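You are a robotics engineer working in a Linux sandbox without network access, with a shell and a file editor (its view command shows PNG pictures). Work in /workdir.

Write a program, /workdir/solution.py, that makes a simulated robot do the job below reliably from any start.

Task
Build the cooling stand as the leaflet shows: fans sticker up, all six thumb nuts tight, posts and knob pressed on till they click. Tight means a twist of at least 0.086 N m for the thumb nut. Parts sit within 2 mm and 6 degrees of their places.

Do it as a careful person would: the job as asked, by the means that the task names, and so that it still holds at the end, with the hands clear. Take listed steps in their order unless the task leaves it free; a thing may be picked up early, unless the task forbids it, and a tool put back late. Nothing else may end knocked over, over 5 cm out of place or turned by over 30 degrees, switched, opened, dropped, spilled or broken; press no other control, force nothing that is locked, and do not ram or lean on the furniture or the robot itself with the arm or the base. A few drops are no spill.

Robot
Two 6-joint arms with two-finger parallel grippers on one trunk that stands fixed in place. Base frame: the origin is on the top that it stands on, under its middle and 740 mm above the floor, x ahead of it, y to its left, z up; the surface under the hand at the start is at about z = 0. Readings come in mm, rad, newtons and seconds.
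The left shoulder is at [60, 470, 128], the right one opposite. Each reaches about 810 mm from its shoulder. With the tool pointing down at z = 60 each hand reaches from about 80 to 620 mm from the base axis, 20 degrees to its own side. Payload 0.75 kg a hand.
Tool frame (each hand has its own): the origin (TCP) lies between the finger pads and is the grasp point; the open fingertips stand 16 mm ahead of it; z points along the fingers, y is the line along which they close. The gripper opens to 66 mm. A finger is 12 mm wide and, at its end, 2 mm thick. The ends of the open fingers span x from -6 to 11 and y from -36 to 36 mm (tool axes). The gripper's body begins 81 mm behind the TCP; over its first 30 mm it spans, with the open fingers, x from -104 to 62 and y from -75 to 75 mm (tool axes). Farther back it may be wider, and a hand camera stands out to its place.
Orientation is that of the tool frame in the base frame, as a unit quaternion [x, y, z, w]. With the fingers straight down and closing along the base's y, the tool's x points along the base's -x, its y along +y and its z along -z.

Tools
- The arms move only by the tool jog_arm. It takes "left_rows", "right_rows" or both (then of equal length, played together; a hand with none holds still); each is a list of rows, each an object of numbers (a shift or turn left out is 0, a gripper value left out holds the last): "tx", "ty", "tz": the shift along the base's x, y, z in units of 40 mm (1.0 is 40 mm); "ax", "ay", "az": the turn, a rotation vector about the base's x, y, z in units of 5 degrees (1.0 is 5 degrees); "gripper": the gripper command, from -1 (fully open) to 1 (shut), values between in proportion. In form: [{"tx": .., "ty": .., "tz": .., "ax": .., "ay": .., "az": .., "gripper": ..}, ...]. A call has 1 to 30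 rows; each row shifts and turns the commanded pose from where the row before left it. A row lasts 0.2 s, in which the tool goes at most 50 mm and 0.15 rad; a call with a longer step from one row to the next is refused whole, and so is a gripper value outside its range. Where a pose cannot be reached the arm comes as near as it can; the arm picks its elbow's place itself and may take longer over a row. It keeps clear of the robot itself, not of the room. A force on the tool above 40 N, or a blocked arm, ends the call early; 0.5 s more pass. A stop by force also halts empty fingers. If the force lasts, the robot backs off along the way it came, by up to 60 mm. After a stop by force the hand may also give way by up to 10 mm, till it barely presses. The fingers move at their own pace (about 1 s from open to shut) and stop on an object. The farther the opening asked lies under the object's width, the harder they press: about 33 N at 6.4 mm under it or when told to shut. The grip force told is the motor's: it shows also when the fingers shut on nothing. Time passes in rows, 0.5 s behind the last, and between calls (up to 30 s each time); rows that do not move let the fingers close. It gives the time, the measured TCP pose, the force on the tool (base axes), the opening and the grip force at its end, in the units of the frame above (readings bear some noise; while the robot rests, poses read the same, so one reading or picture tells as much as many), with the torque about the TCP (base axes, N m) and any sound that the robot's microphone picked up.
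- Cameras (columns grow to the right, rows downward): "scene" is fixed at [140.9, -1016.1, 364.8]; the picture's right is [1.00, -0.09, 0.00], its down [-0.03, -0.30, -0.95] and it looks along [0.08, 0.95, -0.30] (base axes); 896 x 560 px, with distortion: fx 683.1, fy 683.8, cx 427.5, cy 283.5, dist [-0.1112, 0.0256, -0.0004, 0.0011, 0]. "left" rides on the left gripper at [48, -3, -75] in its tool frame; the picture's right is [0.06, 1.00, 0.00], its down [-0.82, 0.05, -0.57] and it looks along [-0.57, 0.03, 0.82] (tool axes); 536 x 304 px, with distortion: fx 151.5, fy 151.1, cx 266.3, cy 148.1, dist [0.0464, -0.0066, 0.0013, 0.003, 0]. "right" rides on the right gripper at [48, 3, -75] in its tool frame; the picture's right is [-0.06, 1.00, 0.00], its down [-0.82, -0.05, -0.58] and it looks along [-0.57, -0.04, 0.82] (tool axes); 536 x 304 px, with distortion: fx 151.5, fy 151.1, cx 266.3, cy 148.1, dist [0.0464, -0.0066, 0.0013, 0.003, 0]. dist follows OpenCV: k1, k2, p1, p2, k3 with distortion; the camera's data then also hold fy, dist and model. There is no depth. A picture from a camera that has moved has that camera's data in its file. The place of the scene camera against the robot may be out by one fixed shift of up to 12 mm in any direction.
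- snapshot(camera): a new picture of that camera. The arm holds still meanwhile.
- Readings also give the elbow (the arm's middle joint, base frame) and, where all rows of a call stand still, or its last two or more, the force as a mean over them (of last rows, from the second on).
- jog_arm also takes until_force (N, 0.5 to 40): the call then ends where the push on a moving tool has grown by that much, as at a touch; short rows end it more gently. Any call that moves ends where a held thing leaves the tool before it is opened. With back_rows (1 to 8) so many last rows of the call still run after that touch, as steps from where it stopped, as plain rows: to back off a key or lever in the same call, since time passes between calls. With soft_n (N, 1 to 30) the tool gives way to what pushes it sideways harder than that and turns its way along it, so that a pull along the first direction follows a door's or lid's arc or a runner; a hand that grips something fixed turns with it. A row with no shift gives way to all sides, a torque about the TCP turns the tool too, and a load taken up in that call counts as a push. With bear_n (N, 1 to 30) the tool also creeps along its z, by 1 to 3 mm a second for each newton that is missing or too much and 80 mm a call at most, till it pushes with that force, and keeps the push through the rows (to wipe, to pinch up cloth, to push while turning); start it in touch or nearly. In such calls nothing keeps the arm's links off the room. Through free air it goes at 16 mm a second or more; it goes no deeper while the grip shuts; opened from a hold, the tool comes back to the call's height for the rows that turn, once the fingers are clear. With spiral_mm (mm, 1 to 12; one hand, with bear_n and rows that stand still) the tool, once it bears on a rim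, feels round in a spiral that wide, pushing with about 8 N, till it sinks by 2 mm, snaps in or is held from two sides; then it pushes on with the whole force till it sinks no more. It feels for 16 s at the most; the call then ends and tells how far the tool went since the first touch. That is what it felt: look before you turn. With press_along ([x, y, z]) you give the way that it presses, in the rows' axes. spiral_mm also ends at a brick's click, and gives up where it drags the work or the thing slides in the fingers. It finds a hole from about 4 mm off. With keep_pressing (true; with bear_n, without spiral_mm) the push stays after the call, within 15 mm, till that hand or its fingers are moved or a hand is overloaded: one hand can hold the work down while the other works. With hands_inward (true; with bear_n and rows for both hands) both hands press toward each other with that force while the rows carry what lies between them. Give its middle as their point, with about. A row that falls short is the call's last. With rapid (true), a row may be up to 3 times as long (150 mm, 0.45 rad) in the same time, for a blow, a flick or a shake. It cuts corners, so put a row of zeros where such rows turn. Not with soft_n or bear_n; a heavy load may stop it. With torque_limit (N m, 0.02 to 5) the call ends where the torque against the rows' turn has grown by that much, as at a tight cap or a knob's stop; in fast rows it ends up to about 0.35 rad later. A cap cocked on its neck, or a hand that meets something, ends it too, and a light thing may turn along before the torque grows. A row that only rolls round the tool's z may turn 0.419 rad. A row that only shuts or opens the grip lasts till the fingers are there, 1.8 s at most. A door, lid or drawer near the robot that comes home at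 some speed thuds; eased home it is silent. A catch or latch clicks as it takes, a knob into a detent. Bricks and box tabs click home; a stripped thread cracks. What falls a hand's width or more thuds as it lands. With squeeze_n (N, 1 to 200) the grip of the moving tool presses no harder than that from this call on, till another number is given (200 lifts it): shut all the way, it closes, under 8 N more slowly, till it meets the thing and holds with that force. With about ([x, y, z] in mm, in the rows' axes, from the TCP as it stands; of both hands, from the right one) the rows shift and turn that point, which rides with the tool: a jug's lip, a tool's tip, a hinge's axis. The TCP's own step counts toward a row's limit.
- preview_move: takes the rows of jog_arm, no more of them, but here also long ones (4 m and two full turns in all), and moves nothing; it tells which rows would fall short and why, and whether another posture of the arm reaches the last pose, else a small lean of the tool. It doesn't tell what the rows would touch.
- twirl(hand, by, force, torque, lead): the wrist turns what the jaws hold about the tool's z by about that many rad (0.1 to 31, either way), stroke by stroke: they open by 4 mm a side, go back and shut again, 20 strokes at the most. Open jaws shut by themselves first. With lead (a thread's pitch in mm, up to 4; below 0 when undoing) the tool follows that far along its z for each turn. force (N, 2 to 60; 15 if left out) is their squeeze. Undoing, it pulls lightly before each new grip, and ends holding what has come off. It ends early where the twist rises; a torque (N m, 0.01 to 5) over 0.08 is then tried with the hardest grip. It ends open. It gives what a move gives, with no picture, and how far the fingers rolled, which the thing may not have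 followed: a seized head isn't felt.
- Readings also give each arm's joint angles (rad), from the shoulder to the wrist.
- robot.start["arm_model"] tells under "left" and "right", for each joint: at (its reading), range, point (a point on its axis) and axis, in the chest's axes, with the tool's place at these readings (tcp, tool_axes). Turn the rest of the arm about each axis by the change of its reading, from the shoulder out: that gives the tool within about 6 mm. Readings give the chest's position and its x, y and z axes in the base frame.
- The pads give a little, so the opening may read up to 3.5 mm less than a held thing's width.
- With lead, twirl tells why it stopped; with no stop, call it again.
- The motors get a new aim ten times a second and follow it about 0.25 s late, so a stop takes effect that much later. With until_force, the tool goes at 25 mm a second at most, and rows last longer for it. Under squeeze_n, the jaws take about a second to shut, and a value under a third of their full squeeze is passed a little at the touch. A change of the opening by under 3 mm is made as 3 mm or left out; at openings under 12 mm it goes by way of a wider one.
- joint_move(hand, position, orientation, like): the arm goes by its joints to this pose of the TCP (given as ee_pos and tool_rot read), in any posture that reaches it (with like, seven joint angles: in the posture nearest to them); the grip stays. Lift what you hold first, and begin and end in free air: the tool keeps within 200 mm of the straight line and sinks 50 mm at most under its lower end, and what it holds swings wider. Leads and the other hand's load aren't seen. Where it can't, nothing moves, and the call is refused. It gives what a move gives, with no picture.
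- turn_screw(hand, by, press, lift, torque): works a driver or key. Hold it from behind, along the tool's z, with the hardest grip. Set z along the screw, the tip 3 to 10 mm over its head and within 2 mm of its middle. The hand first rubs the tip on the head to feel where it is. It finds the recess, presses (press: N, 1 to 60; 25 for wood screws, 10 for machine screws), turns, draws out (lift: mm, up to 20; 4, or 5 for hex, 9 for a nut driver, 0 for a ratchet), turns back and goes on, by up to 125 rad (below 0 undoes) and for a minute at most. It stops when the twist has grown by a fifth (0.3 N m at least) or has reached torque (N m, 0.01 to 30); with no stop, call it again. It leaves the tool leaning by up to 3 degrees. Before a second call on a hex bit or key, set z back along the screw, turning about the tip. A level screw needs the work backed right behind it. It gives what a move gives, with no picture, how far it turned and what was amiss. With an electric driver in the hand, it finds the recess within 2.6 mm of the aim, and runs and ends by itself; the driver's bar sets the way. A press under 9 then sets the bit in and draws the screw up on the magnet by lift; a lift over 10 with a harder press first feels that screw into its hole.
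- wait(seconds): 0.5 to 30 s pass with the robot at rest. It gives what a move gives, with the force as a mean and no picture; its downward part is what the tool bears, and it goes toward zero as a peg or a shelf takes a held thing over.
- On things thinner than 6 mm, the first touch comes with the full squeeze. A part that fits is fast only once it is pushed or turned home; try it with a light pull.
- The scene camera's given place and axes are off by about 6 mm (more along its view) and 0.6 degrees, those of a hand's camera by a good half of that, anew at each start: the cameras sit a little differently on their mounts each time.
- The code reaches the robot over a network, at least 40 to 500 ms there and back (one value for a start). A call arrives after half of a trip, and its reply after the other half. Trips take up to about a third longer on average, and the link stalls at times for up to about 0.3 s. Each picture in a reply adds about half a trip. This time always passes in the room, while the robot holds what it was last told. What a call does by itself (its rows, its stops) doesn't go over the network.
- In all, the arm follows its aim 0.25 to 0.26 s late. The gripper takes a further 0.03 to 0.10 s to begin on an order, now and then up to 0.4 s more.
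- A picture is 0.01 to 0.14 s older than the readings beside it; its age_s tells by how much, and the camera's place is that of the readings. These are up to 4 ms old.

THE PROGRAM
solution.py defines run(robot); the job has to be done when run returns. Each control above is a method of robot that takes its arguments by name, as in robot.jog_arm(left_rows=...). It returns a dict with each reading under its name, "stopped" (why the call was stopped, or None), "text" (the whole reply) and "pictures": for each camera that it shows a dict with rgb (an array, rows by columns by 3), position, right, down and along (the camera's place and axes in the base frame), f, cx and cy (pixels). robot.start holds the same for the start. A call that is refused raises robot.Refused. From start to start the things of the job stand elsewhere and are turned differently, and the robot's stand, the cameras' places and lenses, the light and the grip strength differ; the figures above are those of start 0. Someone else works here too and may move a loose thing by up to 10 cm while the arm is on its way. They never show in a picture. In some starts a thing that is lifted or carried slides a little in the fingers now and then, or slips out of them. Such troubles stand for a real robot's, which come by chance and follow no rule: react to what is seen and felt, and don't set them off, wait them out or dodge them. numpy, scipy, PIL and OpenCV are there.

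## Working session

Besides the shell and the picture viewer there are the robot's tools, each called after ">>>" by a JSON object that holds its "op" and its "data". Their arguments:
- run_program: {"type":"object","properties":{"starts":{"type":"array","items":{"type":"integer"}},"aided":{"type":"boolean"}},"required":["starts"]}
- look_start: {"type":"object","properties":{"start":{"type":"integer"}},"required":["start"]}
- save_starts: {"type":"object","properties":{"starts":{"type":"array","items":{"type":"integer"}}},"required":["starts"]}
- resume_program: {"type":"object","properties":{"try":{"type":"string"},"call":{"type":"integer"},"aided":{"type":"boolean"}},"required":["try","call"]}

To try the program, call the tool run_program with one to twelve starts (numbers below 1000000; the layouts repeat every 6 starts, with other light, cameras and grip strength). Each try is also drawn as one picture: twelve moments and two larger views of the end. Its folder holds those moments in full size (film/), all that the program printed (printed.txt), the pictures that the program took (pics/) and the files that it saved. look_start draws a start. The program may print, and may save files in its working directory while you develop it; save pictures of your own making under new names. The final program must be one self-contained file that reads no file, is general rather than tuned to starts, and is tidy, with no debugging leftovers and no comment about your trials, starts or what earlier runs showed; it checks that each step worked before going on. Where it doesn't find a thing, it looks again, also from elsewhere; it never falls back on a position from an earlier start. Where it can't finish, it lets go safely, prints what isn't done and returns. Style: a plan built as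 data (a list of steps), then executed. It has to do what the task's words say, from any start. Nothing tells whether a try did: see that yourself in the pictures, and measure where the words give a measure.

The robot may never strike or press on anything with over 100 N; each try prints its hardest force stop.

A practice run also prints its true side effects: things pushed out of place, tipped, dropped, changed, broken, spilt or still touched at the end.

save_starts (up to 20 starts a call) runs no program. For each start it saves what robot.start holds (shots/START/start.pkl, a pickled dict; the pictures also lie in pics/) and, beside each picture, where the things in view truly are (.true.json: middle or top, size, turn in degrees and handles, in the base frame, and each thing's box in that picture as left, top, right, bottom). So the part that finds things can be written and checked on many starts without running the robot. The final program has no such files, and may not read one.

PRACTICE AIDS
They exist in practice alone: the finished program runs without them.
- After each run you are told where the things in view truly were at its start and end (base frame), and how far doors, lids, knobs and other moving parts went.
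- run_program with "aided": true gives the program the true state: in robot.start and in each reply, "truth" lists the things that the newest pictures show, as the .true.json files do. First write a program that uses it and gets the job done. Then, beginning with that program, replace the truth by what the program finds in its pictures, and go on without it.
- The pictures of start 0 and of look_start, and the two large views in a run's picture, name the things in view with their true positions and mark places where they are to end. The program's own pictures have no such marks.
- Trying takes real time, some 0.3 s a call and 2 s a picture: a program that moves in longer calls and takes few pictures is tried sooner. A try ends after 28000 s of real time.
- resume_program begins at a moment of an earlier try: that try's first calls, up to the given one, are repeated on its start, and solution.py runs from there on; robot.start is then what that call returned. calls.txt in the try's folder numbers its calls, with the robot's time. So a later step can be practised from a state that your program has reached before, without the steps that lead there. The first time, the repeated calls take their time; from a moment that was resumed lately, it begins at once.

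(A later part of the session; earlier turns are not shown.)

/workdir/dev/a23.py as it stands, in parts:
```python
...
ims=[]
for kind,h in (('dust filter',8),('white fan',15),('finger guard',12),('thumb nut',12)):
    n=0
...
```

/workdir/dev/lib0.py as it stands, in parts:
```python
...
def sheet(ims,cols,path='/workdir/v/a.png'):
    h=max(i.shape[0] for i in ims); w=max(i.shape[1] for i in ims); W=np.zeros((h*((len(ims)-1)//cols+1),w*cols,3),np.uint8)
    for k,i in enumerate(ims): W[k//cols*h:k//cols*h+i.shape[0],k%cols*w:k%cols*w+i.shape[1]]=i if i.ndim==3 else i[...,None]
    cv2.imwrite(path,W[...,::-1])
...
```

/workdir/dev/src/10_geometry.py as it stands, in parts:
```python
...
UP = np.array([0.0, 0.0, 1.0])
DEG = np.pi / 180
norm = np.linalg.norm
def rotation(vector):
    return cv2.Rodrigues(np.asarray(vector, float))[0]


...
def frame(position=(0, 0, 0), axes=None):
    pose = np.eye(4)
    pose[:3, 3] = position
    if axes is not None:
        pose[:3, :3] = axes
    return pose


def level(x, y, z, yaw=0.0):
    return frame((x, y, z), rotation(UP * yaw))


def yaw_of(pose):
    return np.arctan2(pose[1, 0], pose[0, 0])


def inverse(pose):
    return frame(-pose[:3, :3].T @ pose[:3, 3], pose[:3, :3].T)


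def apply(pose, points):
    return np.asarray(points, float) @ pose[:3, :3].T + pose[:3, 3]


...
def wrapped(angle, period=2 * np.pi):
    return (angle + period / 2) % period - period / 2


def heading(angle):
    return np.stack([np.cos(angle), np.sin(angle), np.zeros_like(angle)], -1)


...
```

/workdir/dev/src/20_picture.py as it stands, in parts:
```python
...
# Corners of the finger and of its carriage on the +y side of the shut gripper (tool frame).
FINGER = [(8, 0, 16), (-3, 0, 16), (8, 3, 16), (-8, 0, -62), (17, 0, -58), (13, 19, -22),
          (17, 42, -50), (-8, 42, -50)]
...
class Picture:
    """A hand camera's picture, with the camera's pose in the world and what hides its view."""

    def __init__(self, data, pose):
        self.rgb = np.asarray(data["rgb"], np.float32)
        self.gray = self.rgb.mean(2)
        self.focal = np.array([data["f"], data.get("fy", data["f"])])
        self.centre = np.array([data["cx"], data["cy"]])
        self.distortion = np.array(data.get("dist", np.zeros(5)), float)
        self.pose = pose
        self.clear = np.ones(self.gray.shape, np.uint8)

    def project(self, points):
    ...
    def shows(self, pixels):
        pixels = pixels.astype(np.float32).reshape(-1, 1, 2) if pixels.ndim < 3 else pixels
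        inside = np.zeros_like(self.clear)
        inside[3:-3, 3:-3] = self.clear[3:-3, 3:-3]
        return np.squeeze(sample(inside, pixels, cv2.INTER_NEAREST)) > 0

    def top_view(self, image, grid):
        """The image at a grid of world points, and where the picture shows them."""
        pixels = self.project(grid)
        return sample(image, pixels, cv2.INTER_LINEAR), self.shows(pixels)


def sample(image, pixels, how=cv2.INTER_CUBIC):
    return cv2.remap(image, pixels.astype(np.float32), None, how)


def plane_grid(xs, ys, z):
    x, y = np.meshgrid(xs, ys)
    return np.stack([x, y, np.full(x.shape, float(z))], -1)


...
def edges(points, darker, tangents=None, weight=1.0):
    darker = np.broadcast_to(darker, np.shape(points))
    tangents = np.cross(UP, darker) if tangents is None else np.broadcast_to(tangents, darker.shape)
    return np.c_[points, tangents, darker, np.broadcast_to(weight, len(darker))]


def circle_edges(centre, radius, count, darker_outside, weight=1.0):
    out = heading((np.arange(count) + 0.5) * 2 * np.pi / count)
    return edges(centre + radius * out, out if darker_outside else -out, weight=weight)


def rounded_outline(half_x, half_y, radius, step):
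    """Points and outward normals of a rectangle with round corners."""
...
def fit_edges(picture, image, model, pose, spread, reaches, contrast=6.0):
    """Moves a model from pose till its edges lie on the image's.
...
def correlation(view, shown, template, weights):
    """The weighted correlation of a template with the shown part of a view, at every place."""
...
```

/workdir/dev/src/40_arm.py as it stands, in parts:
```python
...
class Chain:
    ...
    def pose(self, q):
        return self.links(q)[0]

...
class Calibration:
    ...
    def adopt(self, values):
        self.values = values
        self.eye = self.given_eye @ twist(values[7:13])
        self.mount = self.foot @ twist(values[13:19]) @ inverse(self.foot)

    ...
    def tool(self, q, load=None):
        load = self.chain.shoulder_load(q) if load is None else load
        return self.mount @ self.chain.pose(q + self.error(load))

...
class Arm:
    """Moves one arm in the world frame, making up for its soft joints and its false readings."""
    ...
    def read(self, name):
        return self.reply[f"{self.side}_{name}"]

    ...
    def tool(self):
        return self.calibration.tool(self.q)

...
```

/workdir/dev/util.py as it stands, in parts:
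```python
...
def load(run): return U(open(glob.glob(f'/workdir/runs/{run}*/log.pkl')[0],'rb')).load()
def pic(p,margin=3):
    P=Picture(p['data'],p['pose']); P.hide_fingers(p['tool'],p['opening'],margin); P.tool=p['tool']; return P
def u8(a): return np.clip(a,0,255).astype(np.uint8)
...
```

View /workdir/v/a.png

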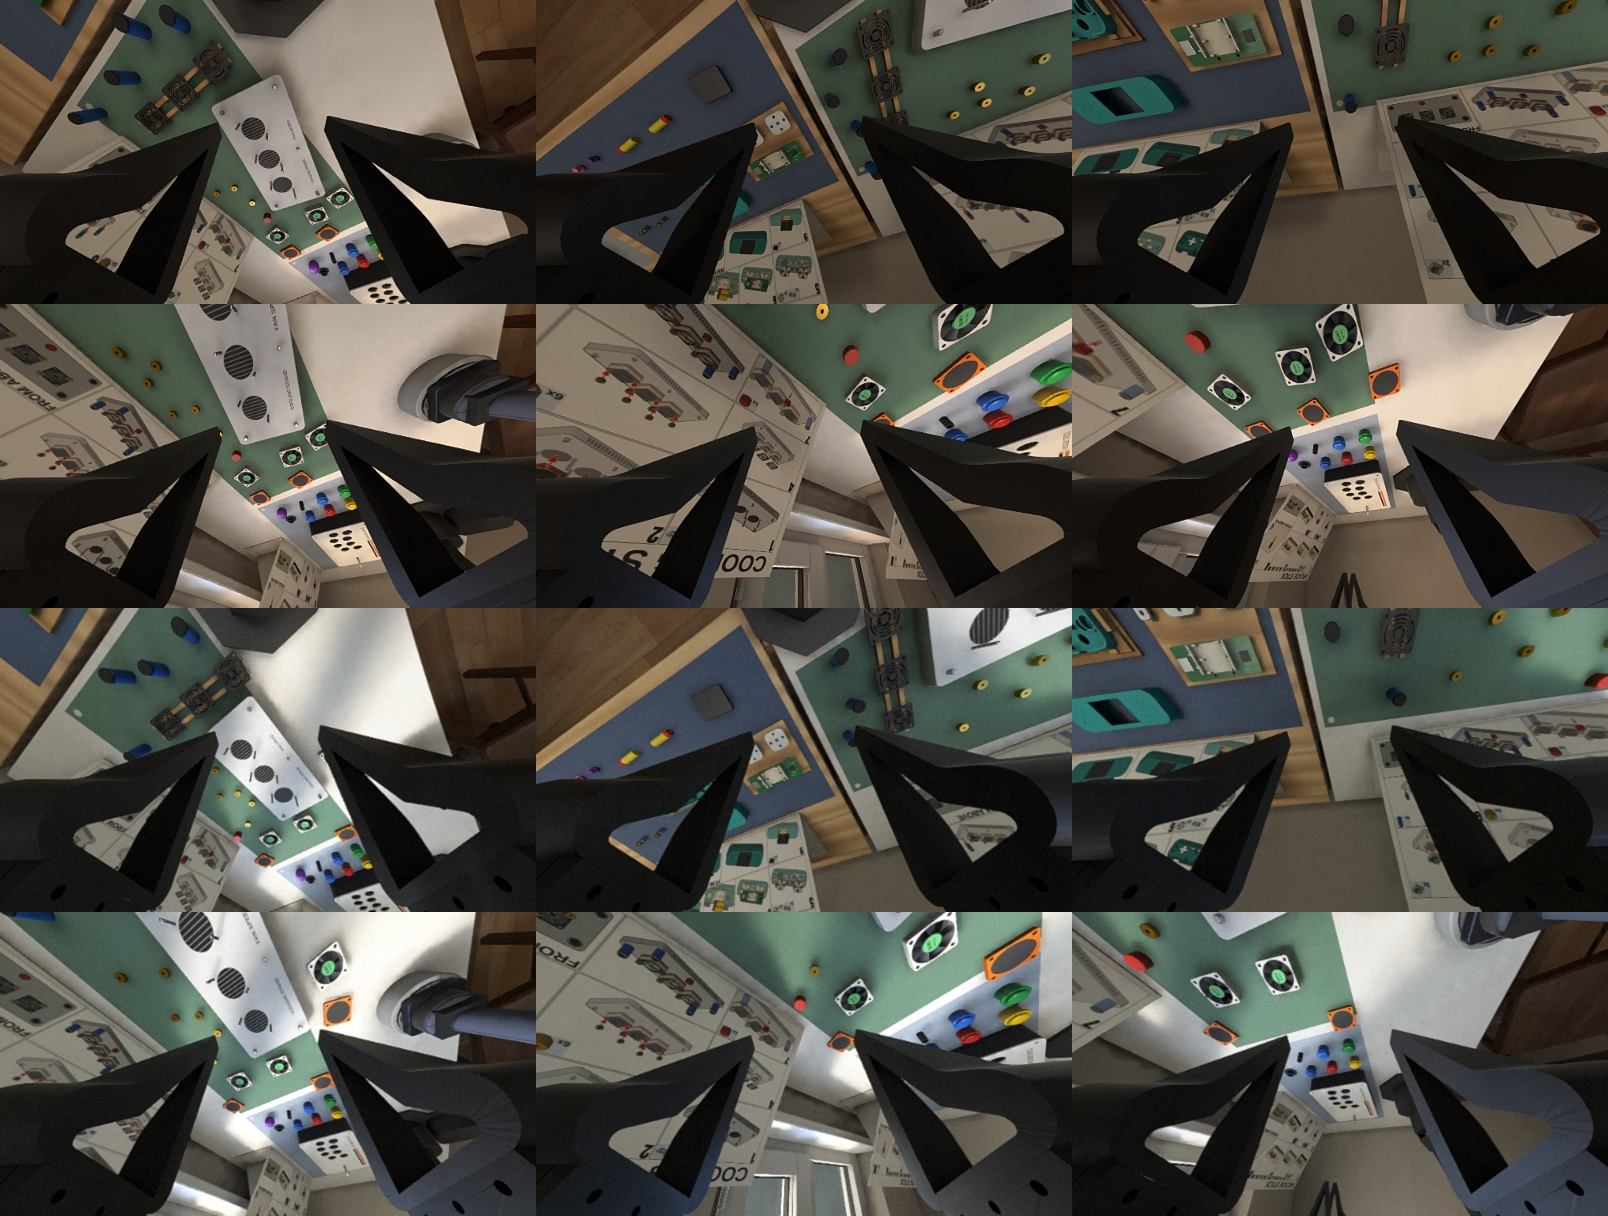

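```bash
cd /workdir/dev; cat > a25.py <<'E'
from util import *
import warnings; warnings.simplefilter('ignore')
ims=[]
for s in (24,25,20,21,22,23):
    D=load(f'008_start{s}'); G=plane_grid(np.arange(-40,620,1.25),np.arange(260,-680,-1.25),2); A=[];Wt=[]
    class Rb: start=D['start']
    a=Arm(Rb,'right'); a.calibration.adopt(D['values'])
    for p in D['pics'][:19]:
        p['tool']=a.calibration.tool(p['q']); p['pose']=p['tool']@a.calibration.eye
        P=pic(p); g=apply(D['W'],G); v,ok=P.top_view(P.rgb,g); d=g-P.pose[:3,3]; w=ok*(-d[...,2]/norm(d,axis=-1))**14/norm(d,axis=-1)**2
        A.append(v*w[...,None]); Wt.append(w)
    m=u8(255*(np.sum(A,0)/(np.sum(Wt,0)[...,None]+1e-30)/255)**.7)
    for x in range(0,601,100): cv2.line(m,(int((x+40)/1.25),0),(int((x+40)/1.25),12),(255,0,255),2)
    for y in range(200,-601,-100): cv2.line(m,(0,int((260-y)/1.25)),(12,int((260-y)/1.25)),(255,0,255),2)
    ims.append(m)
sheet(ims,3)
E
python3 a25.py
```

```text
(no output)
```

View /workdir/v/a.png

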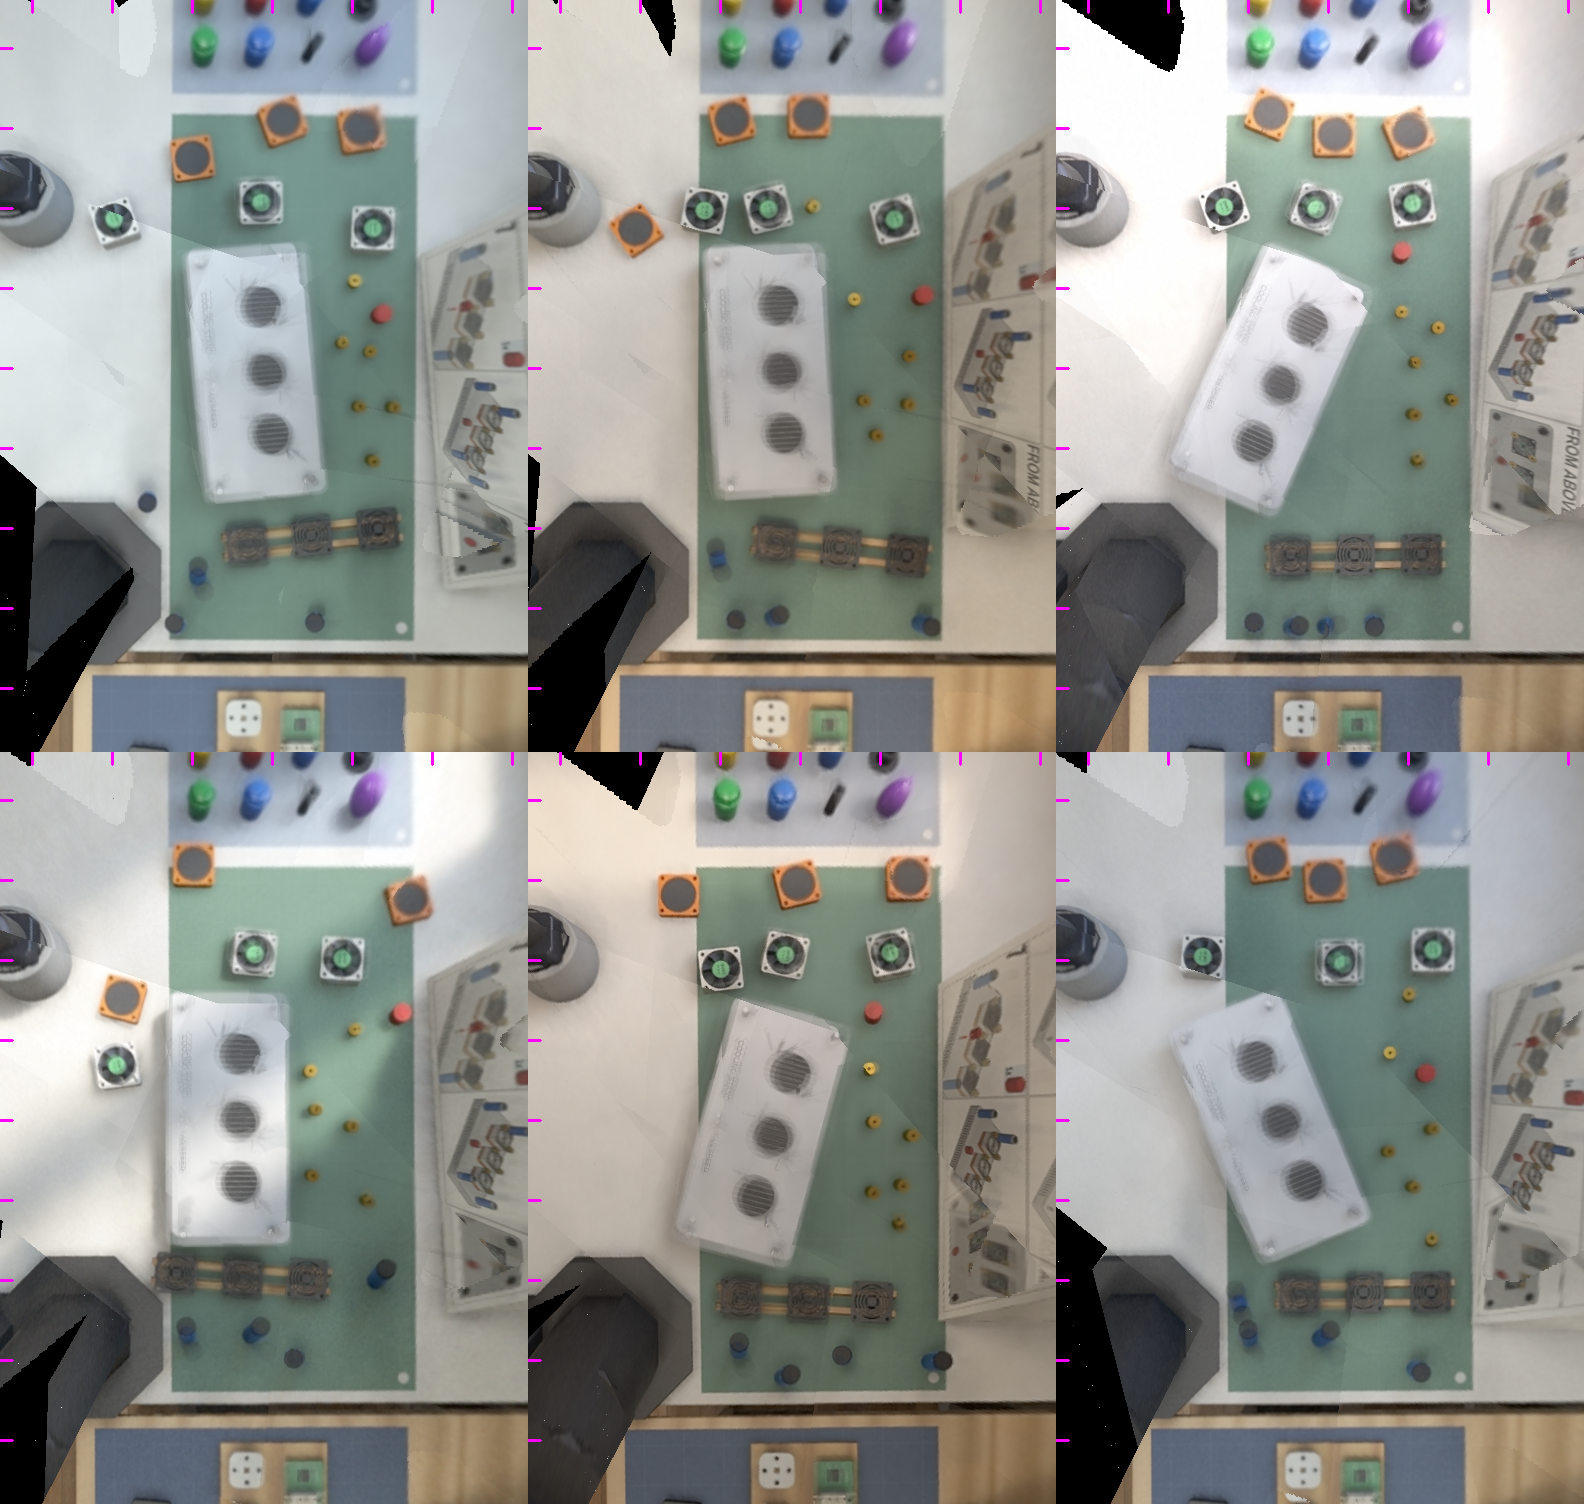

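```bash
cd /workdir/dev; cat >> util.py <<'E'
def recal(D,side='right'):
    class Rb: start=D['start']
    a=Arm(Rb,side); a.calibration.adopt(D['values'])
    for p in D['pics']:
        if p['side']==side: p['tool']=a.calibration.tool(p['q']); p['pose']=p['tool']@a.calibration.eye
    return a
E
cat > a26.py <<'E'
from util import *
knob={24:(437,-132),25:(453,-109),20:(391,-55),21:(459,-66),22:(391,-65),23:(421,-140)}
post={24:(206,-462),25:(195,-437),20:(297,-522),21:(192,-466),22:(222,-483),23:(200,-468)}
for s in range(20,26):
    D=load(f'008_start{s}'); recal(D); W=D['W']; C={}; white=[]
    for p in D['pics'][:19]:
        P=pic(p)
        def col(pts):
            uv=P.project(pts); ok=P.shows(uv); d=pts[0]-P.pose[:3,3]
            return np.median(sample(P.rgb,uv[:,None])[:,0][ok],0) if ok.all() and norm(d)<380 else None
        w=col(apply(D['base'],[(x,-25,0) for x in (-40,-20,0,20,40)]))
        if w is not None: white.append(w)
        ring=lambda r,z,n=8:r*heading(np.arange(n)*2*np.pi/n+np.pi/n)+z*UP
        def add(k,c):
            if c is not None: C.setdefault(k,[]).append(c)
        for t in D['start']['truth']:
            T=W@level(*t['centre'][:2],t['foot_top_z'][1],t['yaw']*DEG); n=t['name'].split()[-1]
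            if n=='filter': add('orange',col(apply(T,[(a*x,b*y,0) for a in(-1,1) for b in(-1,1) for x,y in((22.5,14),(14,22.5))]))); add('mesh',col(apply(T,ring(12,0))))
            if n=='fan': add('sticker',col(apply(T,ring(7,0)))); add('blade',col(apply(T,ring(16,0))))
            if n=='guard': add('guard',col(apply(T,[(a*x,b*y,0) for a in(-1,1) for b in(-1,1) for x,y in((22,14),(14,22))]))); add('rail',col(apply(T,[(a*11.5,41,-3) for a in (-1,1)]))); add('mat',col(apply(T,[(a*40,b,-12) for a in (-1,1) for b in (0,5)])))
            if n=='nut': add('nut',col(apply(T,ring(4.5,0))))
        add('knob',col(apply(W,ring(4,10)+(*knob[s],0)))); add('post',col(apply(W,ring(2,15)+(*post[s],0))))
    white=np.array(white); wb=np.median(white/white.mean(1)[:,None],0); print(s,'white',np.median(white,0).round(),(white/white.mean(1)[:,None]).std(0))
    o=''
    for k in ('orange','nut','rail','knob','post','sticker','mat','guard','mesh','blade'):
        if k not in C: continue
        c=np.array(C[k])/wb; h=cv2.cvtColor(c[None].astype(np.float32),cv2.COLOR_RGB2HSV)[0]; h[:,0]=wrapped(h[:,0]-120,360)+120; lo,hi=np.percentile(h,[8,92],axis=0)
        o+=f"{k} {lo[0]:.0f}:{hi[0]:.0f} s{lo[1]*100:.0f}:{hi[1]*100:.0f} v{lo[2]:.0f}:{hi[2]:.0f} | "
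    print('   ',o)
    # easel plane
    Ps=[pic(p) for p in D['pics'][:19]]; best=[]
    for x0 in range(470,515,5):
      for yaw in (-6,-3,0,3,6):
        for sl in range(44,72,4):
            g=apply(W@level(x0,-230,0,yaw*DEG)@frame(axes=rotation((0,-sl*DEG,0))),plane_grid(np.arange(5,150,4.),np.arange(-160,160,4.),0)); V=[]
            for P in Ps[1::2]:
                v,ok=P.top_view(P.gray,g); 
                if ok.mean()>.1: v=np.log(v+5); v=v-cv2.blur(v,(7,7)); V.append((v*ok,ok))
            n=sum(o*1 for v,o in V); best.append((((sum(v for v,o in V)**2-sum(v*v for v,o in V)).sum()/(n*(n-1)).sum()),x0,yaw,sl))
    print('    easel',max(best))
E
python3 a26.py
```

```text
20 white [224. 221. 228.] [0.01 0.   0.01]
    orange 31:31 s52:54 v254:255 | nut 39:50 s40:73 v80:168 | rail 33:38 s32:50 v114:185 | knob -6:5 s40:62 v197:239 | post 217:223 s50:79 v48:107 | sticker 126:130 s28:40 v212:248 | mat 137:145 s19:23 v76:111 | guard 19:114 s3:10 v45:56 | mesh 17:24 s8:10 v108:113 | blade 27:233 s3:11 v46:63 | 
    easel (np.float64(0.040811051329603706), 485, -6, 60)
21 white [198. 199. 198.] [0.01 0.   0.01]
    orange 25:29 s59:68 v215:254 | nut 41:50 s47:73 v63:238 | rail 32:146 s24:47 v88:141 | knob -0:4 s53:64 v159:222 | post 120:219 s33:82 v59:104 | sticker 132:147 s35:43 v153:234 | mat 119:177 s3:24 v64:132 | guard 27:119 s2:8 v39:49 | mesh -3:259 s2:5 v65:93 | blade 126:199 s3:14 v37:48 | 
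    easel (np.float64(0.04181377972001497), 500, 3, 60)
22 white [162. 152. 147.] [0.01 0.   0.01]
    orange 23:24 s64:71 v198:214 | nut 39:45 s57:77 v62:186 | rail 32:127 s21:54 v72:132 | knob -7:4 s44:65 v148:172 | post 139:219 s49:82 v48:72 | sticker 130:137 s33:43 v136:169 | mat 88:131 s4:22 v56:84 | guard 31:53 s8:20 v30:44 | mesh 13:54 s1:3 v63:67 | blade 35:218 s4:16 v28:43 | 
    easel (np.float64(0.050179387654450354), 470, 0, 60)
23 white [155. 157. 162.] [0.02 0.   0.02]
    orange 21:22 s60:61 v160:168 | nut 41:59 s33:72 v73:184 | rail 33:36 s43:50 v123:162 | knob -5:3 s54:72 v121:153 | post 59:226 s12:70 v37:68 | sticker 133:143 s36:44 v136:169 | mat 119:134 s10:21 v76:104 | guard 39:79 s6:12 v39:50 | mesh 216:233 s5:8 v52:62 | blade 160:216 s3:16 v37:53 | 
    easel (np.float64(0.03927714774346335), 490, -3, 60)
24 white [180. 194. 204.] [0.01 0.   0.01]
    orange 23:25 s60:79 v186:237 | nut 40:46 s51:74 v84:202 | rail 32:50 s12:54 v148:187 | knob -2:3 s53:69 v145:177 | post 207:218 s45:80 v55:100 | sticker 132:139 s33:41 v149:187 | mat 73:130 s5:20 v78:111 | guard 37:71 s7:11 v46:66 | mesh 211:222 s4:7 v63:78 | blade 99:203 s3:19 v36:55 | 
    easel (np.float64(0.035234819145921706), 490, 3, 60)
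25 white [165. 162. 157.] [0.01 0.   0.02]
    orange 23:26 s58:74 v184:189 | nut 40:53 s45:74 v74:173 | rail 31:36 s20:55 v135:171 | knob -2:5 s55:75 v119:145 | post 219:240 s23:78 v48:98 | sticker 132:137 s34:44 v142:175 | mat 85:109 s16:21 v65:89 | guard 32:48 s15:22 v41:61 | mesh 194:208 s3:6 v59:66 | blade 48:202 s3:17 v31:48 | 
    easel (np.float64(0.03833166752064678), 475, 0, 56)
```

```bash
cd /workdir/dev
cat > src/35_parts.py <<'E'
# ---------------------------------------------------------------------------- the parts

# A part's frame lies in the middle of its top face.
WORK_AREA = ((50.0, 500.0), (-555.0, 175.0))
CORNER_HOLES = [np.array([x, y, 0.0]) for x in (-20, 20) for y in (-20, 20)]
HUES = {"orange": (12, 40, 0.40), "brass": (37, 66, 0.42), "red": (-18, 13, 0.38),
        "blue": (200, 242, 0.42), "green": (110, 162, 0.22)}  # from, to, least saturation
MAP_STEP = 1.5


def colour_layers(picture):
    """The gray image, then for each of HUES where the picture has that colour."""
    hue, saturation, _ = cv2.split(cv2.cvtColor(picture.rgb, cv2.COLOR_RGB2HSV))
    layers = {name: (((hue - low) % 360 < high - low) & (saturation > least)).astype(np.float32)
              for name, (low, high, least) in HUES.items()}
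    return dict(layers, gray=picture.gray)


class TopView:
    """A picture's layers as seen from straight above, for things of a given height."""

    def __init__(self, picture, centre, reach):
        self.picture, self.layers = picture, colour_layers(picture)
        self.axes = [np.arange(max(low - 45, middle - reach - 45), min(high, middle + reach) + 45,
                               MAP_STEP) for middle, (low, high) in zip(centre, WORK_AREA)]
        self.pixels = {}

    def ring(self, layer, z, inner, outer, hidden=0.0):
        """The layer's mean over a ring round every place; hidden where little of the ring shows."""
        if z not in self.pixels:
            pixels = self.picture.project(plane_grid(*self.axes, z))
            self.pixels[z] = pixels, self.picture.shows(pixels).astype(np.float32)
        pixels, shown = self.pixels[z]
        span = np.arange(-int(outer / MAP_STEP), int(outer / MAP_STEP) + 1) * MAP_STEP
        distance = np.hypot(*np.meshgrid(span, span))
        kernel = ((distance >= inner) & (distance <= outer)).astype(np.float32)
        total, cover = (cv2.filter2D(image, -1, kernel / kernel.sum())
                        for image in (sample(self.layers[layer], pixels, cv2.INTER_LINEAR) * shown, shown))
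        return np.where(cover > 0.6, total / np.maximum(cover, 0.1), hidden)

    def peaks(self, score, count):
        tops = (score >= cv2.dilate(score, np.ones((13, 13)))) & (score > 0.35)
        rows, columns = np.nonzero(tops)
        places = []
        for k in np.argsort(-score[rows, columns]):
            place = np.array([self.axes[0][columns[k]], self.axes[1][rows[k]]])
            if all(norm(place - other) > 12 for other in places):
                places.append(place)
        return places[:count]


def darker(inner, outer):
    return 1 - (inner + 3) / (outer + 3)


def filter_score(view):
    contrast = darker(view.ring("gray", 8, 0, 18, 255), view.ring("gray", 8, 22, 26))
    rim = view.ring("orange", 8, 22, 26) - view.ring("orange", 8, 0, 18)
    return np.minimum(1.3 * rim, 5 * contrast)


def fan_score(view):
    blades = view.ring("gray", 15, 12, 21, 255)
    around = np.minimum(view.ring("gray", 15, 0, 8), view.ring("gray", 15, 24, 29))
    return np.minimum(1.5 * darker(blades, around), 1.5 * view.ring("green", 15, 0, 8))


def guard_score(view):
    coloured = sum(view.ring(layer, 12, 0, 28) for layer in ("orange", "blue", "green"))
    contrast = darker(view.ring("gray", 12, 0, 26, 255), view.ring("gray", 12, 33, 42))
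    return np.minimum(1.8 * contrast, 1.8 - 3 * coloured)


def nut_score(view):
    return view.ring("brass", 12, 0, 7) - 2 * view.ring("brass", 8, 13, 17)


def knob_score(view):
    return view.ring("red", 15, 0, 10) - 2 * view.ring("red", 10, 19, 23)


def post_score(view):
    side = (view.ring("blue", 3, 0, 6) + view.ring("blue", 20, 0, 6)) / 2
    cap = darker(view.ring("gray", 48, 0, 9, 255), view.ring("gray", 48, 13, 18))
    return 0.5 * side + 0.9 * np.clip(cap, 0, 0.6) - 0.6 * view.ring("blue", 48, 0, 9)


def silhouette(points, out, height, camera):
    """A prism's outline: its upper edge where the camera is inside it, else its lower edge."""
    outside = ((camera - points) * out).sum(1) > 0
    return points - outside[:, None] * height * UP


def hole_edges(dark=True):
    return [circle_edges(hole, 2.45, 10, not dark) for hole in CORNER_HOLES]


FILTER_EDGES = np.vstack([circle_edges(np.zeros(3), 22.0, 48, False)] + hole_edges())
FAN_EDGES = np.vstack([circle_edges(np.zeros(3), 23.5, 48, False)] + hole_edges())
SQUARE_OUTLINE = rounded_outline(25, 25, 4, 2.5)


def guard_edges(camera):
    points, out = SQUARE_OUTLINE
    return edges(silhouette(points, out, 3, camera), -out)


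def cylinder_edges(radius, height, camera):
    out = heading((np.arange(32) + 0.5) * np.pi / 16)
    rows = [edges(silhouette(radius * out, out, height, camera), out)]
    distance = norm(camera[:2])
    if distance > 2 * radius:
        for side in (-1, 1):
            graze = heading(np.arctan2(camera[1], camera[0]) + side * np.arccos(radius / distance))
            depths = np.arange(2, height - 1, 4.0)
            rows.append(edges(radius * graze - depths[:, None] * UP, graze, UP))
    return np.vstack(rows)


def nut_edges(camera):
    return np.vstack([cylinder_edges(7.3, 12, camera), circle_edges(np.zeros(3), 2.1, 16, False, 2)])


@dataclass(frozen=True)
class Kind:
    name: str
    square: bool
    width: float
    height: float
    rests_at: float  # the height of its underside as it is laid out
    grip_depth: float  # how far the fingertips reach below its top
    mix: tuple  # the mix of red, green and blue in which its edges show best
    edges: callable
    score: callable

    def image(self, picture):
        return picture.rgb @ np.float32(self.mix)

    def corners(self, pose):
        angles = np.arange(8) * np.pi / 4 + np.pi / 4
        rim = heading(angles[::2]) * np.sqrt(2) if self.square else heading(angles) * 1.08
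        return apply(pose, np.r_[rim * self.width / 2, rim * self.width / 2 - self.height * UP])


FILTER = Kind("dust filter", True, 50, 8, 0, 5.5, (0.7, 0.3, 0), lambda _: FILTER_EDGES, filter_score)
FAN = Kind("fan", True, 50, 15, 0, 11, (0.3, 0.5, 0.2), lambda _: FAN_EDGES, fan_score)
GUARD = Kind("finger guard", True, 50, 3, 9, 6, (0.2, 0.7, 0.1), guard_edges, guard_score)
NUT = Kind("thumb nut", False, 14.6, 12, 0, 8.5, (0.8, 0.3, -0.8), nut_edges, nut_score)
POST = Kind("post", False, 20, 48, 0, 22, (-0.2, -0.8, 0),
            lambda camera: cylinder_edges(10, 48, camera), post_score)
KNOB = Kind("knob", False, 22, 16, 0, 12, (1, -1, 0),
            lambda camera: cylinder_edges(11, 16, camera), knob_score)
KINDS = (FILTER, FAN, GUARD, NUT, POST, KNOB)


@dataclass
class Sighting:
    kind: Kind
    pose: np.ndarray
    support: float
    distance: float

    @property
    def place(self):
        return self.pose[:2, 3]


def fit_part(picture, kind, pose, spread, reaches):
    spread = np.array(spread, float)
    if not kind.square:
        spread[5] = 1e-4
    return fit_edges(picture, kind.image(picture), kind.edges, pose, spread, reaches, 4.0)


def square_yaw(picture, kind, place, z):
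    """The yaw at which a square part's corners stand out most from what lies round it."""
    angles = np.arange(0, 360, 3) * DEG
    points = np.r_[place, z] + np.array([26.5, 31.0])[:, None, None] * heading(angles)
    image = picture.rgb @ np.float32((1, 0, -1)) if kind is FILTER else picture.gray
    values, shown = picture.top_view(image, points)
    wave = ((values - np.median(values[shown])) * shown * np.exp(4j * angles)).sum() if shown.any() else 0
    return np.angle(wave if kind is GUARD else -wave) / 4


def find_parts(picture, kinds, centre, reach):
    """The parts of these kinds that stand on the table within reach of centre."""
    view, found = TopView(picture, centre, reach), []
    if min(len(axis) for axis in view.axes) < 30:
        return found
    for kind in kinds:
        z = kind.rests_at + kind.height
        for place in view.peaks(kind.score(view).astype(np.float32), 10):
            distance = norm(np.r_[place, z] - picture.pose[:3, 3])
            if (norm(place - centre) > reach or distance > 1.8 * (picture.pose[2, 3] - z)
                    or any(not low < value < high for value, (low, high) in zip(place, WORK_AREA))):
                continue
            yaw = square_yaw(picture, kind, place, z) if kind.square else 0.0
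            reaches = np.maximum(np.array([5, 3, 1.5, 0]) * picture.focal[0] / distance, 1.5)
            fits = [fit_part(picture, kind, level(*place, z, yaw + turn), (4, 4, 1.5, 0.01, 0.01, 0.2), reaches)
                    for turn in ((0, np.pi / 4) if kind is FAN else (0,))]
            fit = max(fits, key=lambda fit: fit.matched)
            if fit.support > 0.55 and fit.matched > 20:
                found.append(Sighting(kind, fit.pose, fit.support, distance))
    return found


E
python3 - <<'E'
import re
p='/workdir/dev/src/20_picture.py'; s=open(p).read()
s=s.replace('''    def __init__(self, data, pose):
        self.rgb = np.asarray(data["rgb"], np.float32)''','''    def __init__(self, data, pose, white=(1, 1, 1)):
        self.rgb = np.asarray(data["rgb"], np.float32) / np.float32(white)''')
s=s.replace("(-8, 0, -62), (17, 0, -58)","(-20, 0, -62), (17, 0, -58)")
open(p,'w').write(s)
p='/workdir/dev/util.py'; s=open(p).read()
s=s.replace("Picture(p['data'],p['pose'])","Picture(p['data'],p['pose'],p.get('white',(1,1,1)))")
s+='''    if 'white' not in D['pics'][0]:
        w=[]
        for p in D['pics'][:13]:
            P=pic(p); uv=P.project(apply(D['base'],[(x,-25,0) for x in (-40,-20,0,20,40)])); w+=list(sample(P.rgb,uv[:,None])[:,0][P.shows(uv)])
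        w=np.array(w); w=np.median(w/w.mean(1)[:,None],0)
        for p in D['pics']: p['white']=w
    return a
'''
s=s.replace("    return a\n    if 'white'","    if 'white'")
open(p,'w').write(s)
E
cat > a27.py <<'E'
from util import *
import time
for s in range(20,26):
    D=load(f'008_start{s}'); recal(D); Wi=inverse(D['W']); A={}; t=time.time()
    for i,p in enumerate(D['pics'][:19]):
        P=pic(p)
        for f in find_parts(P,KINDS,P.pose[:2,3],400):
            T=Wi@f.pose; b=apply(inverse(D['base']),f.pose[:3,3])
            if abs(b[0])<145 and abs(b[1])<70: continue
            for k in A:
                if k[0]==f.kind.name and norm(np.array(k[1:])-T[:2,3])<12: break
            else: k=(f.kind.name,*T[:2,3].round())
            A.setdefault(k,[]).append((*T[:3,3],yaw_of(T),f.support,f.distance))
    o=f'{s} {(time.time()-t)/19:.2f}s '
    for kind in KINDS:
        o+='\n  '+kind.name+': '
        for k,v in A.items():
            if k[0]==kind.name:
                v=np.array(v); c=v[v[:,5].argmin()]; tr=[t for t in D['start']['truth'] if kind.name in t['name'] and norm(c[:2]-t['centre'][:2])<10]
                o+=(f"ok({norm(c[:2]-tr[0]['centre'][:2]):.1f}"+(f",{np.degrees(wrapped(c[3]-tr[0]['yaw']*DEG,np.pi/2)):.0f}" if kind.square else '')+')' if tr else f"[{c[0]:.0f},{c[1]:.0f} z{c[2]:.0f}]")+f"x{len(v)} {v[:,4].max():.2f}; "
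    print(o)
E
python3 a27.py
```

```text
20 0.60s 
  dust filter: ok(0.9,-1)x4 1.00; ok(0.5,-1)x6 1.00; ok(1.9,-0)x3 0.99; 
  fan: ok(3.0,0)x9 0.99; ok(1.1,1)x3 0.92; ok(0.9,-0)x5 0.94; 
  finger guard: ok(1.0,-0)x6 1.00; ok(1.7,-0)x3 0.97; ok(7.1,0)x3 0.97; [291,84 z12]x3 0.71; [383,79 z12]x1 0.63; [230,103 z12]x1 0.55; 
  thumb nut: ok(1.1)x5 0.76; ok(1.5)x7 0.71; ok(1.1)x8 0.88; ok(2.1)x6 0.77; ok(1.9)x4 0.74; ok(1.7)x2 0.80; 
  post: [204,-518 z48]x1 0.88; [254,-524 z49]x3 0.96; [296,-523 z48]x3 0.98; [355,-518 z48]x4 0.96; 
  knob: [390,-59 z15]x7 1.00; 
21 0.60s 
  dust filter: ok(1.6,-0)x6 1.00; ok(1.6,-1)x2 1.00; ok(2.5,-1)x3 0.99; 
  fan: ok(1.7,0)x10 1.00; ok(2.6,0)x6 1.00; ok(2.2,0)x3 0.94; 
  finger guard: ok(8.8,2)x4 0.99; [254,-13 z13]x1 0.62; ok(8.0,3)x3 0.83; [464,65 z11]x1 0.97; 
  thumb nut: ok(1.5)x12 0.83; ok(0.3)x8 0.79; ok(1.2)x11 0.74; ok(0.7)x6 0.79; ok(1.8)x7 0.79; ok(1.4)x6 0.73; 
  post: [193,-469 z49]x4 0.96; [273,-465 z48]x6 1.00; [328,-497 z48]x2 1.00; [428,-401 z49]x3 1.00; 
  knob: [457,-71 z15]x6 0.72; 
22 0.63s 
  dust filter: ok(3.1,1)x3 1.00; ok(2.2,-0)x6 1.00; ok(2.6,-0)x2 0.99; 
  fan: ok(1.7,1)x9 1.00; ok(1.9,1)x5 1.00; ok(2.2,0)x4 1.00; 
  finger guard: ok(2.7,0)x5 0.99; [224,-404 z12]x2 0.74; ok(2.4,0)x5 1.00; [440,90 z13]x1 0.67; [281,85 z12]x1 0.55; 
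  thumb nut: ok(0.9)x10 0.93; ok(1.8)x12 0.74; ok(1.2)x15 0.79; ok(1.7)x10 0.73; ok(0.8)x10 0.73; ok(2.0)x7 0.73; 
  post: [222,-486 z48]x6 1.00; [278,-521 z49]x4 1.00; [461,-502 z48]x2 1.00; [353,-496 z48]x1 0.98; 
  knob: [392,-69 z14]x8 1.00; 
23 0.58s 
  dust filter: ok(1.7,0)x4 1.00; ok(1.2,0)x4 1.00; ok(1.1,1)x1 0.80; 
  fan: ok(2.5,1)x8 1.00; ok(1.7,0)x6 0.99; ok(3.0,0)x5 1.00; 
  finger guard: ok(1.7,0)x4 1.00; ok(2.0,-3)x3 0.97; ok(1.4,-0)x1 0.93; [418,-513 z12]x1 0.60; [377,110 z12]x2 0.88; [231,115 z13]x1 0.55; [289,89 z13]x1 0.57; 
  thumb nut: ok(1.4)x7 0.74; ok(0.9)x8 0.78; ok(1.2)x5 0.74; ok(2.1)x6 0.71; ok(1.8)x5 0.73; ok(2.0)x2 0.70; 
  post: [289,-473 z49]x4 1.00; [201,-472 z49]x3 0.95; [188,-430 z49]x3 0.95; [408,-511 z49]x3 1.00; [320,153 z49]x1 0.57; 
  knob: [419,-142 z15]x9 0.70; 
24 0.60s 
  dust filter: ok(2.1,-0)x6 1.00; ok(2.5,-1)x7 1.00; ok(3.1,0)x2 0.94; 
  fan: ok(2.9,0)x8 0.99; ok(3.1,0)x6 1.00; ok(2.5,-0)x2 0.97; 
  finger guard: ok(1.7,0)x5 0.96; ok(3.7,-0)x3 0.99; [345,-389 z12]x2 0.61; ok(2.4,-1)x1 0.89; 
  thumb nut: ok(1.2)x12 0.77; ok(1.0)x9 0.77; ok(0.5)x6 0.73; ok(1.1)x7 0.82; ok(1.2)x5 0.73; ok(1.6)x4 0.71; 
  post: [145,-364 z49]x3 0.93; [180,-520 z48]x1 0.80; [353,-516 z49]x4 0.94; [206,-461 z49]x4 1.00; 
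  knob: [434,-133 z14]x10 0.78; 
25 0.60s 
  dust filter: ok(1.9,-1)x5 1.00; ok(2.3,-0)x6 1.00; ok(2.1,-0)x2 1.00; 
  fan: ok(1.5,0)x10 1.00; ok(2.7,-0)x7 1.00; ok(1.8,-1)x5 0.99; 
  finger guard: ok(7.2,-0)x3 0.96; [256,-17 z12]x1 0.60; ok(1.6,-1)x3 0.97; [262,-392 z12]x1 0.57; ok(1.1,-1)x1 0.82; [302,108 z11]x1 0.55; 
  thumb nut: ok(1.6)x5 0.74; ok(1.3)x10 0.76; ok(2.2)x5 0.71; ok(1.5)x7 0.71; ok(1.4)x5 0.73; ok(1.3)x4 0.73; 
  post: [265,-512 z49]x5 1.00; [218,-514 z48]x2 0.86; [196,-439 z49]x4 1.00; [449,-518 z48]x3 1.00; 
  knob: [450,-111 z15]x13 1.00; 
```

```bash
cd /workdir/dev; python3 - <<'E'
p='/workdir/dev/src/35_parts.py'; s=open(p).read()
a=s.index('def square_yaw'); 
s=s[:a]+'''def match_square(picture, kind, place, z):
    """A square part's pose near place, by the best match of its pattern."""
    image = {FILTER: picture.rgb @ np.float32((1, 0, -1)), FAN: picture.gray,
             GUARD: -60 * np.log(picture.gray + 5)}[kind]
    span = np.arange(-48, 48.1, 1.2)
    grid = plane_grid(place[0] + span, place[1] + span, z)
    view, shown = picture.top_view(image, grid)
    patch = plane_grid(span[10:-10], span[10:-10], 0)
    guesses = []
    for yaw in np.arange(0, 90, 6) * DEG:
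        local = np.abs(patch @ rotation(UP * yaw))[..., :2]
        outside, radius = local.max(-1) - 25, norm(local, axis=-1)
        pattern = outside < 0
        weights = (outside < 4) * (radius > 17) * 1.0
        if kind is not GUARD:
            pattern &= (radius > 23) & (norm(local - 20, axis=-1) > 2.5)
            weights[outside > 0] *= 0.4
        score = correlation(view, shown, pattern, weights)[30:-30, 30:-30]
        best = np.unravel_index(score.argmax(), score.shape)
        guesses.append((score[best], level(*grid[30:-30, 30:-30][best], yaw)))
    return max(guesses, key=lambda guess: guess[0])


def find_parts(picture, kinds, centre, reach):
    """The parts of these kinds that stand on the table within reach of centre."""
    view, found = TopView(picture, centre, reach), []
    if min(len(axis) for axis in view.axes) < 30:
        return found
    for kind in kinds:
        z = kind.rests_at + kind.height
        for place in view.peaks(kind.score(view).astype(np.float32), 8):
            distance = norm(np.r_[place, z] - picture.pose[:3, 3])
            if (norm(place - centre) > reach or distance > 1.8 * (picture.pose[2, 3] - z)
                    or any(not low < value < high for value, (low, high) in zip(place, WORK_AREA))):
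                continue
            match, pose = match_square(picture, kind, place, z) if kind.square else (1, level(*place, z))
            if match < 0.5:
                continue
            widths = np.array([2, 2, 0] if kind.square else [4, 2, 0]) * picture.focal[0] / distance
            fit = fit_part(picture, kind, pose, (3, 3, 1.5, 0.01, 0.01, 0.1), np.maximum(widths, 1.5))
            if fit.support > 0.6 and fit.matched > 20 and not (kind is GUARD and tinted(picture, fit.pose)):
                found.append(Sighting(kind, fit.pose, fit.support * match, distance))
    return found


def tinted(picture, pose):
    """Whether the frame of a square part is of a strong colour."""
    points = [(a * x, b * y, 0) for a in (-1, 1) for b in (-1, 1) for x, y in ((22, 14), (14, 22))]
    colour = np.median(sample(picture.rgb, picture.project(apply(pose, [points])))[0], 0)
    return np.ptp(colour) > 0.4 * colour.max()


'''
open(p,'w').write(s)
E
sed -i 's/for kind in KINDS:/for kind in (FILTER,FAN,GUARD):/' a27.py; python3 a27.py
```

```text
20 1.11s 
  dust filter: ok(0.9,-1)x3 0.61; ok(0.5,-1)x6 0.65; ok(1.8,-0)x2 0.60; 
  fan: ok(2.8,0)x9 0.78; ok(1.1,-2)x3 0.68; ok(0.9,-0)x5 0.76; 
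  finger guard: ok(1.0,-0)x6 0.75; ok(1.8,-0)x3 0.70; ok(1.9,-1)x2 0.62; 
21 1.19s 
  dust filter: ok(1.6,-0)x5 0.69; ok(1.6,-1)x2 0.68; ok(2.3,-0)x1 0.50; 
  fan: ok(1.5,0)x10 0.81; ok(2.5,0)x6 0.78; ok(2.3,-0)x3 0.67; 
  finger guard: ok(8.5,2)x6 0.74; ok(8.4,3)x2 0.45; ok(1.6,1)x1 0.32; 
22 1.21s 
  dust filter: ok(3.1,0)x3 0.72; ok(2.3,-0)x6 0.71; ok(2.7,-0)x2 0.64; 
  fan: ok(1.7,1)x9 0.85; ok(1.9,-0)x5 0.84; ok(2.3,0)x4 0.84; 
  finger guard: ok(2.7,0)x5 0.65; ok(2.2,1)x5 0.64; 
23 1.21s 
  dust filter: ok(1.7,0)x4 0.69; ok(1.2,0)x4 0.69; 
  fan: ok(2.4,1)x8 0.84; ok(1.7,1)x6 0.70; ok(2.6,0)x5 0.82; 
  finger guard: ok(2.5,0)x5 0.69; ok(1.7,0)x4 0.71; ok(1.3,-0)x1 0.51; 
24 1.31s 
  dust filter: ok(2.0,-0)x6 0.69; ok(2.5,-1)x6 0.64; 
  fan: ok(1.4,-0)x10 0.77; ok(3.0,0)x6 0.81; ok(2.5,-0)x2 0.67; 
  finger guard: ok(2.2,-0)x3 0.73; [346,-399 z12]x6 0.67; ok(1.4,-0)x2 0.50; 
25 1.32s 
  dust filter: ok(1.9,-1)x6 0.67; ok(2.3,-0)x4 0.65; ok(2.2,-0)x2 0.64; 
  fan: ok(0.9,0)x11 0.79; ok(2.7,-1)x7 0.75; ok(1.8,-1)x5 0.78; 
  finger guard: ok(2.1,-1)x3 0.75; ok(1.6,-1)x5 0.67; 
```

```bash
cd /workdir/dev; cat > a28.py <<'E'
from util import *
ims=[]
for s,c in ((21,(260,-395)),(21,(179,-389)),(22,(222,-420)),(24,(349,-411)),(25,(269,-416))):
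    D=load(f'008_start{s}'); recal(D); c=apply(D['W'],(*c,12)); L=[]
    for i,p in enumerate(D['pics'][:19]):
        P=pic(p); d=norm(c-P.pose[:3,3])
        if P.shows(P.project(c[None]+np.zeros((2,3)))).all(): L.append((d,i))
    for d,i in sorted(L)[:6]:
        P=pic(D['pics'][i]); v,ok=P.top_view(P.rgb,plane_grid(c[0]+np.arange(-50,50,.4),c[1]+np.arange(-50,50,.4),12)); v=u8(v*1.6); v[~ok]//=2
        m,T=match_square(P,GUARD,c[:2],12); f=fit_part(P,GUARD,T,(3,3,1.5,.01,.01,.1),(1.5,)*3)
        cv2.polylines(v,[((GUARD.corners(f.pose)[:4,:2]-c[:2]+50)/.4).astype(np.int32)],True,(255,0,0)); cv2.putText(v,f'{i} {d:.0f} m{m:.2f} s{f.support:.2f}',(3,15),0,.5,(255,255,0))
        ims.append(v)
    ims+=[ims[-1]*0]*(-len(ims)%6)
sheet(ims[:24],6)
E
python3 a28.py
```

```text
(no output)
```

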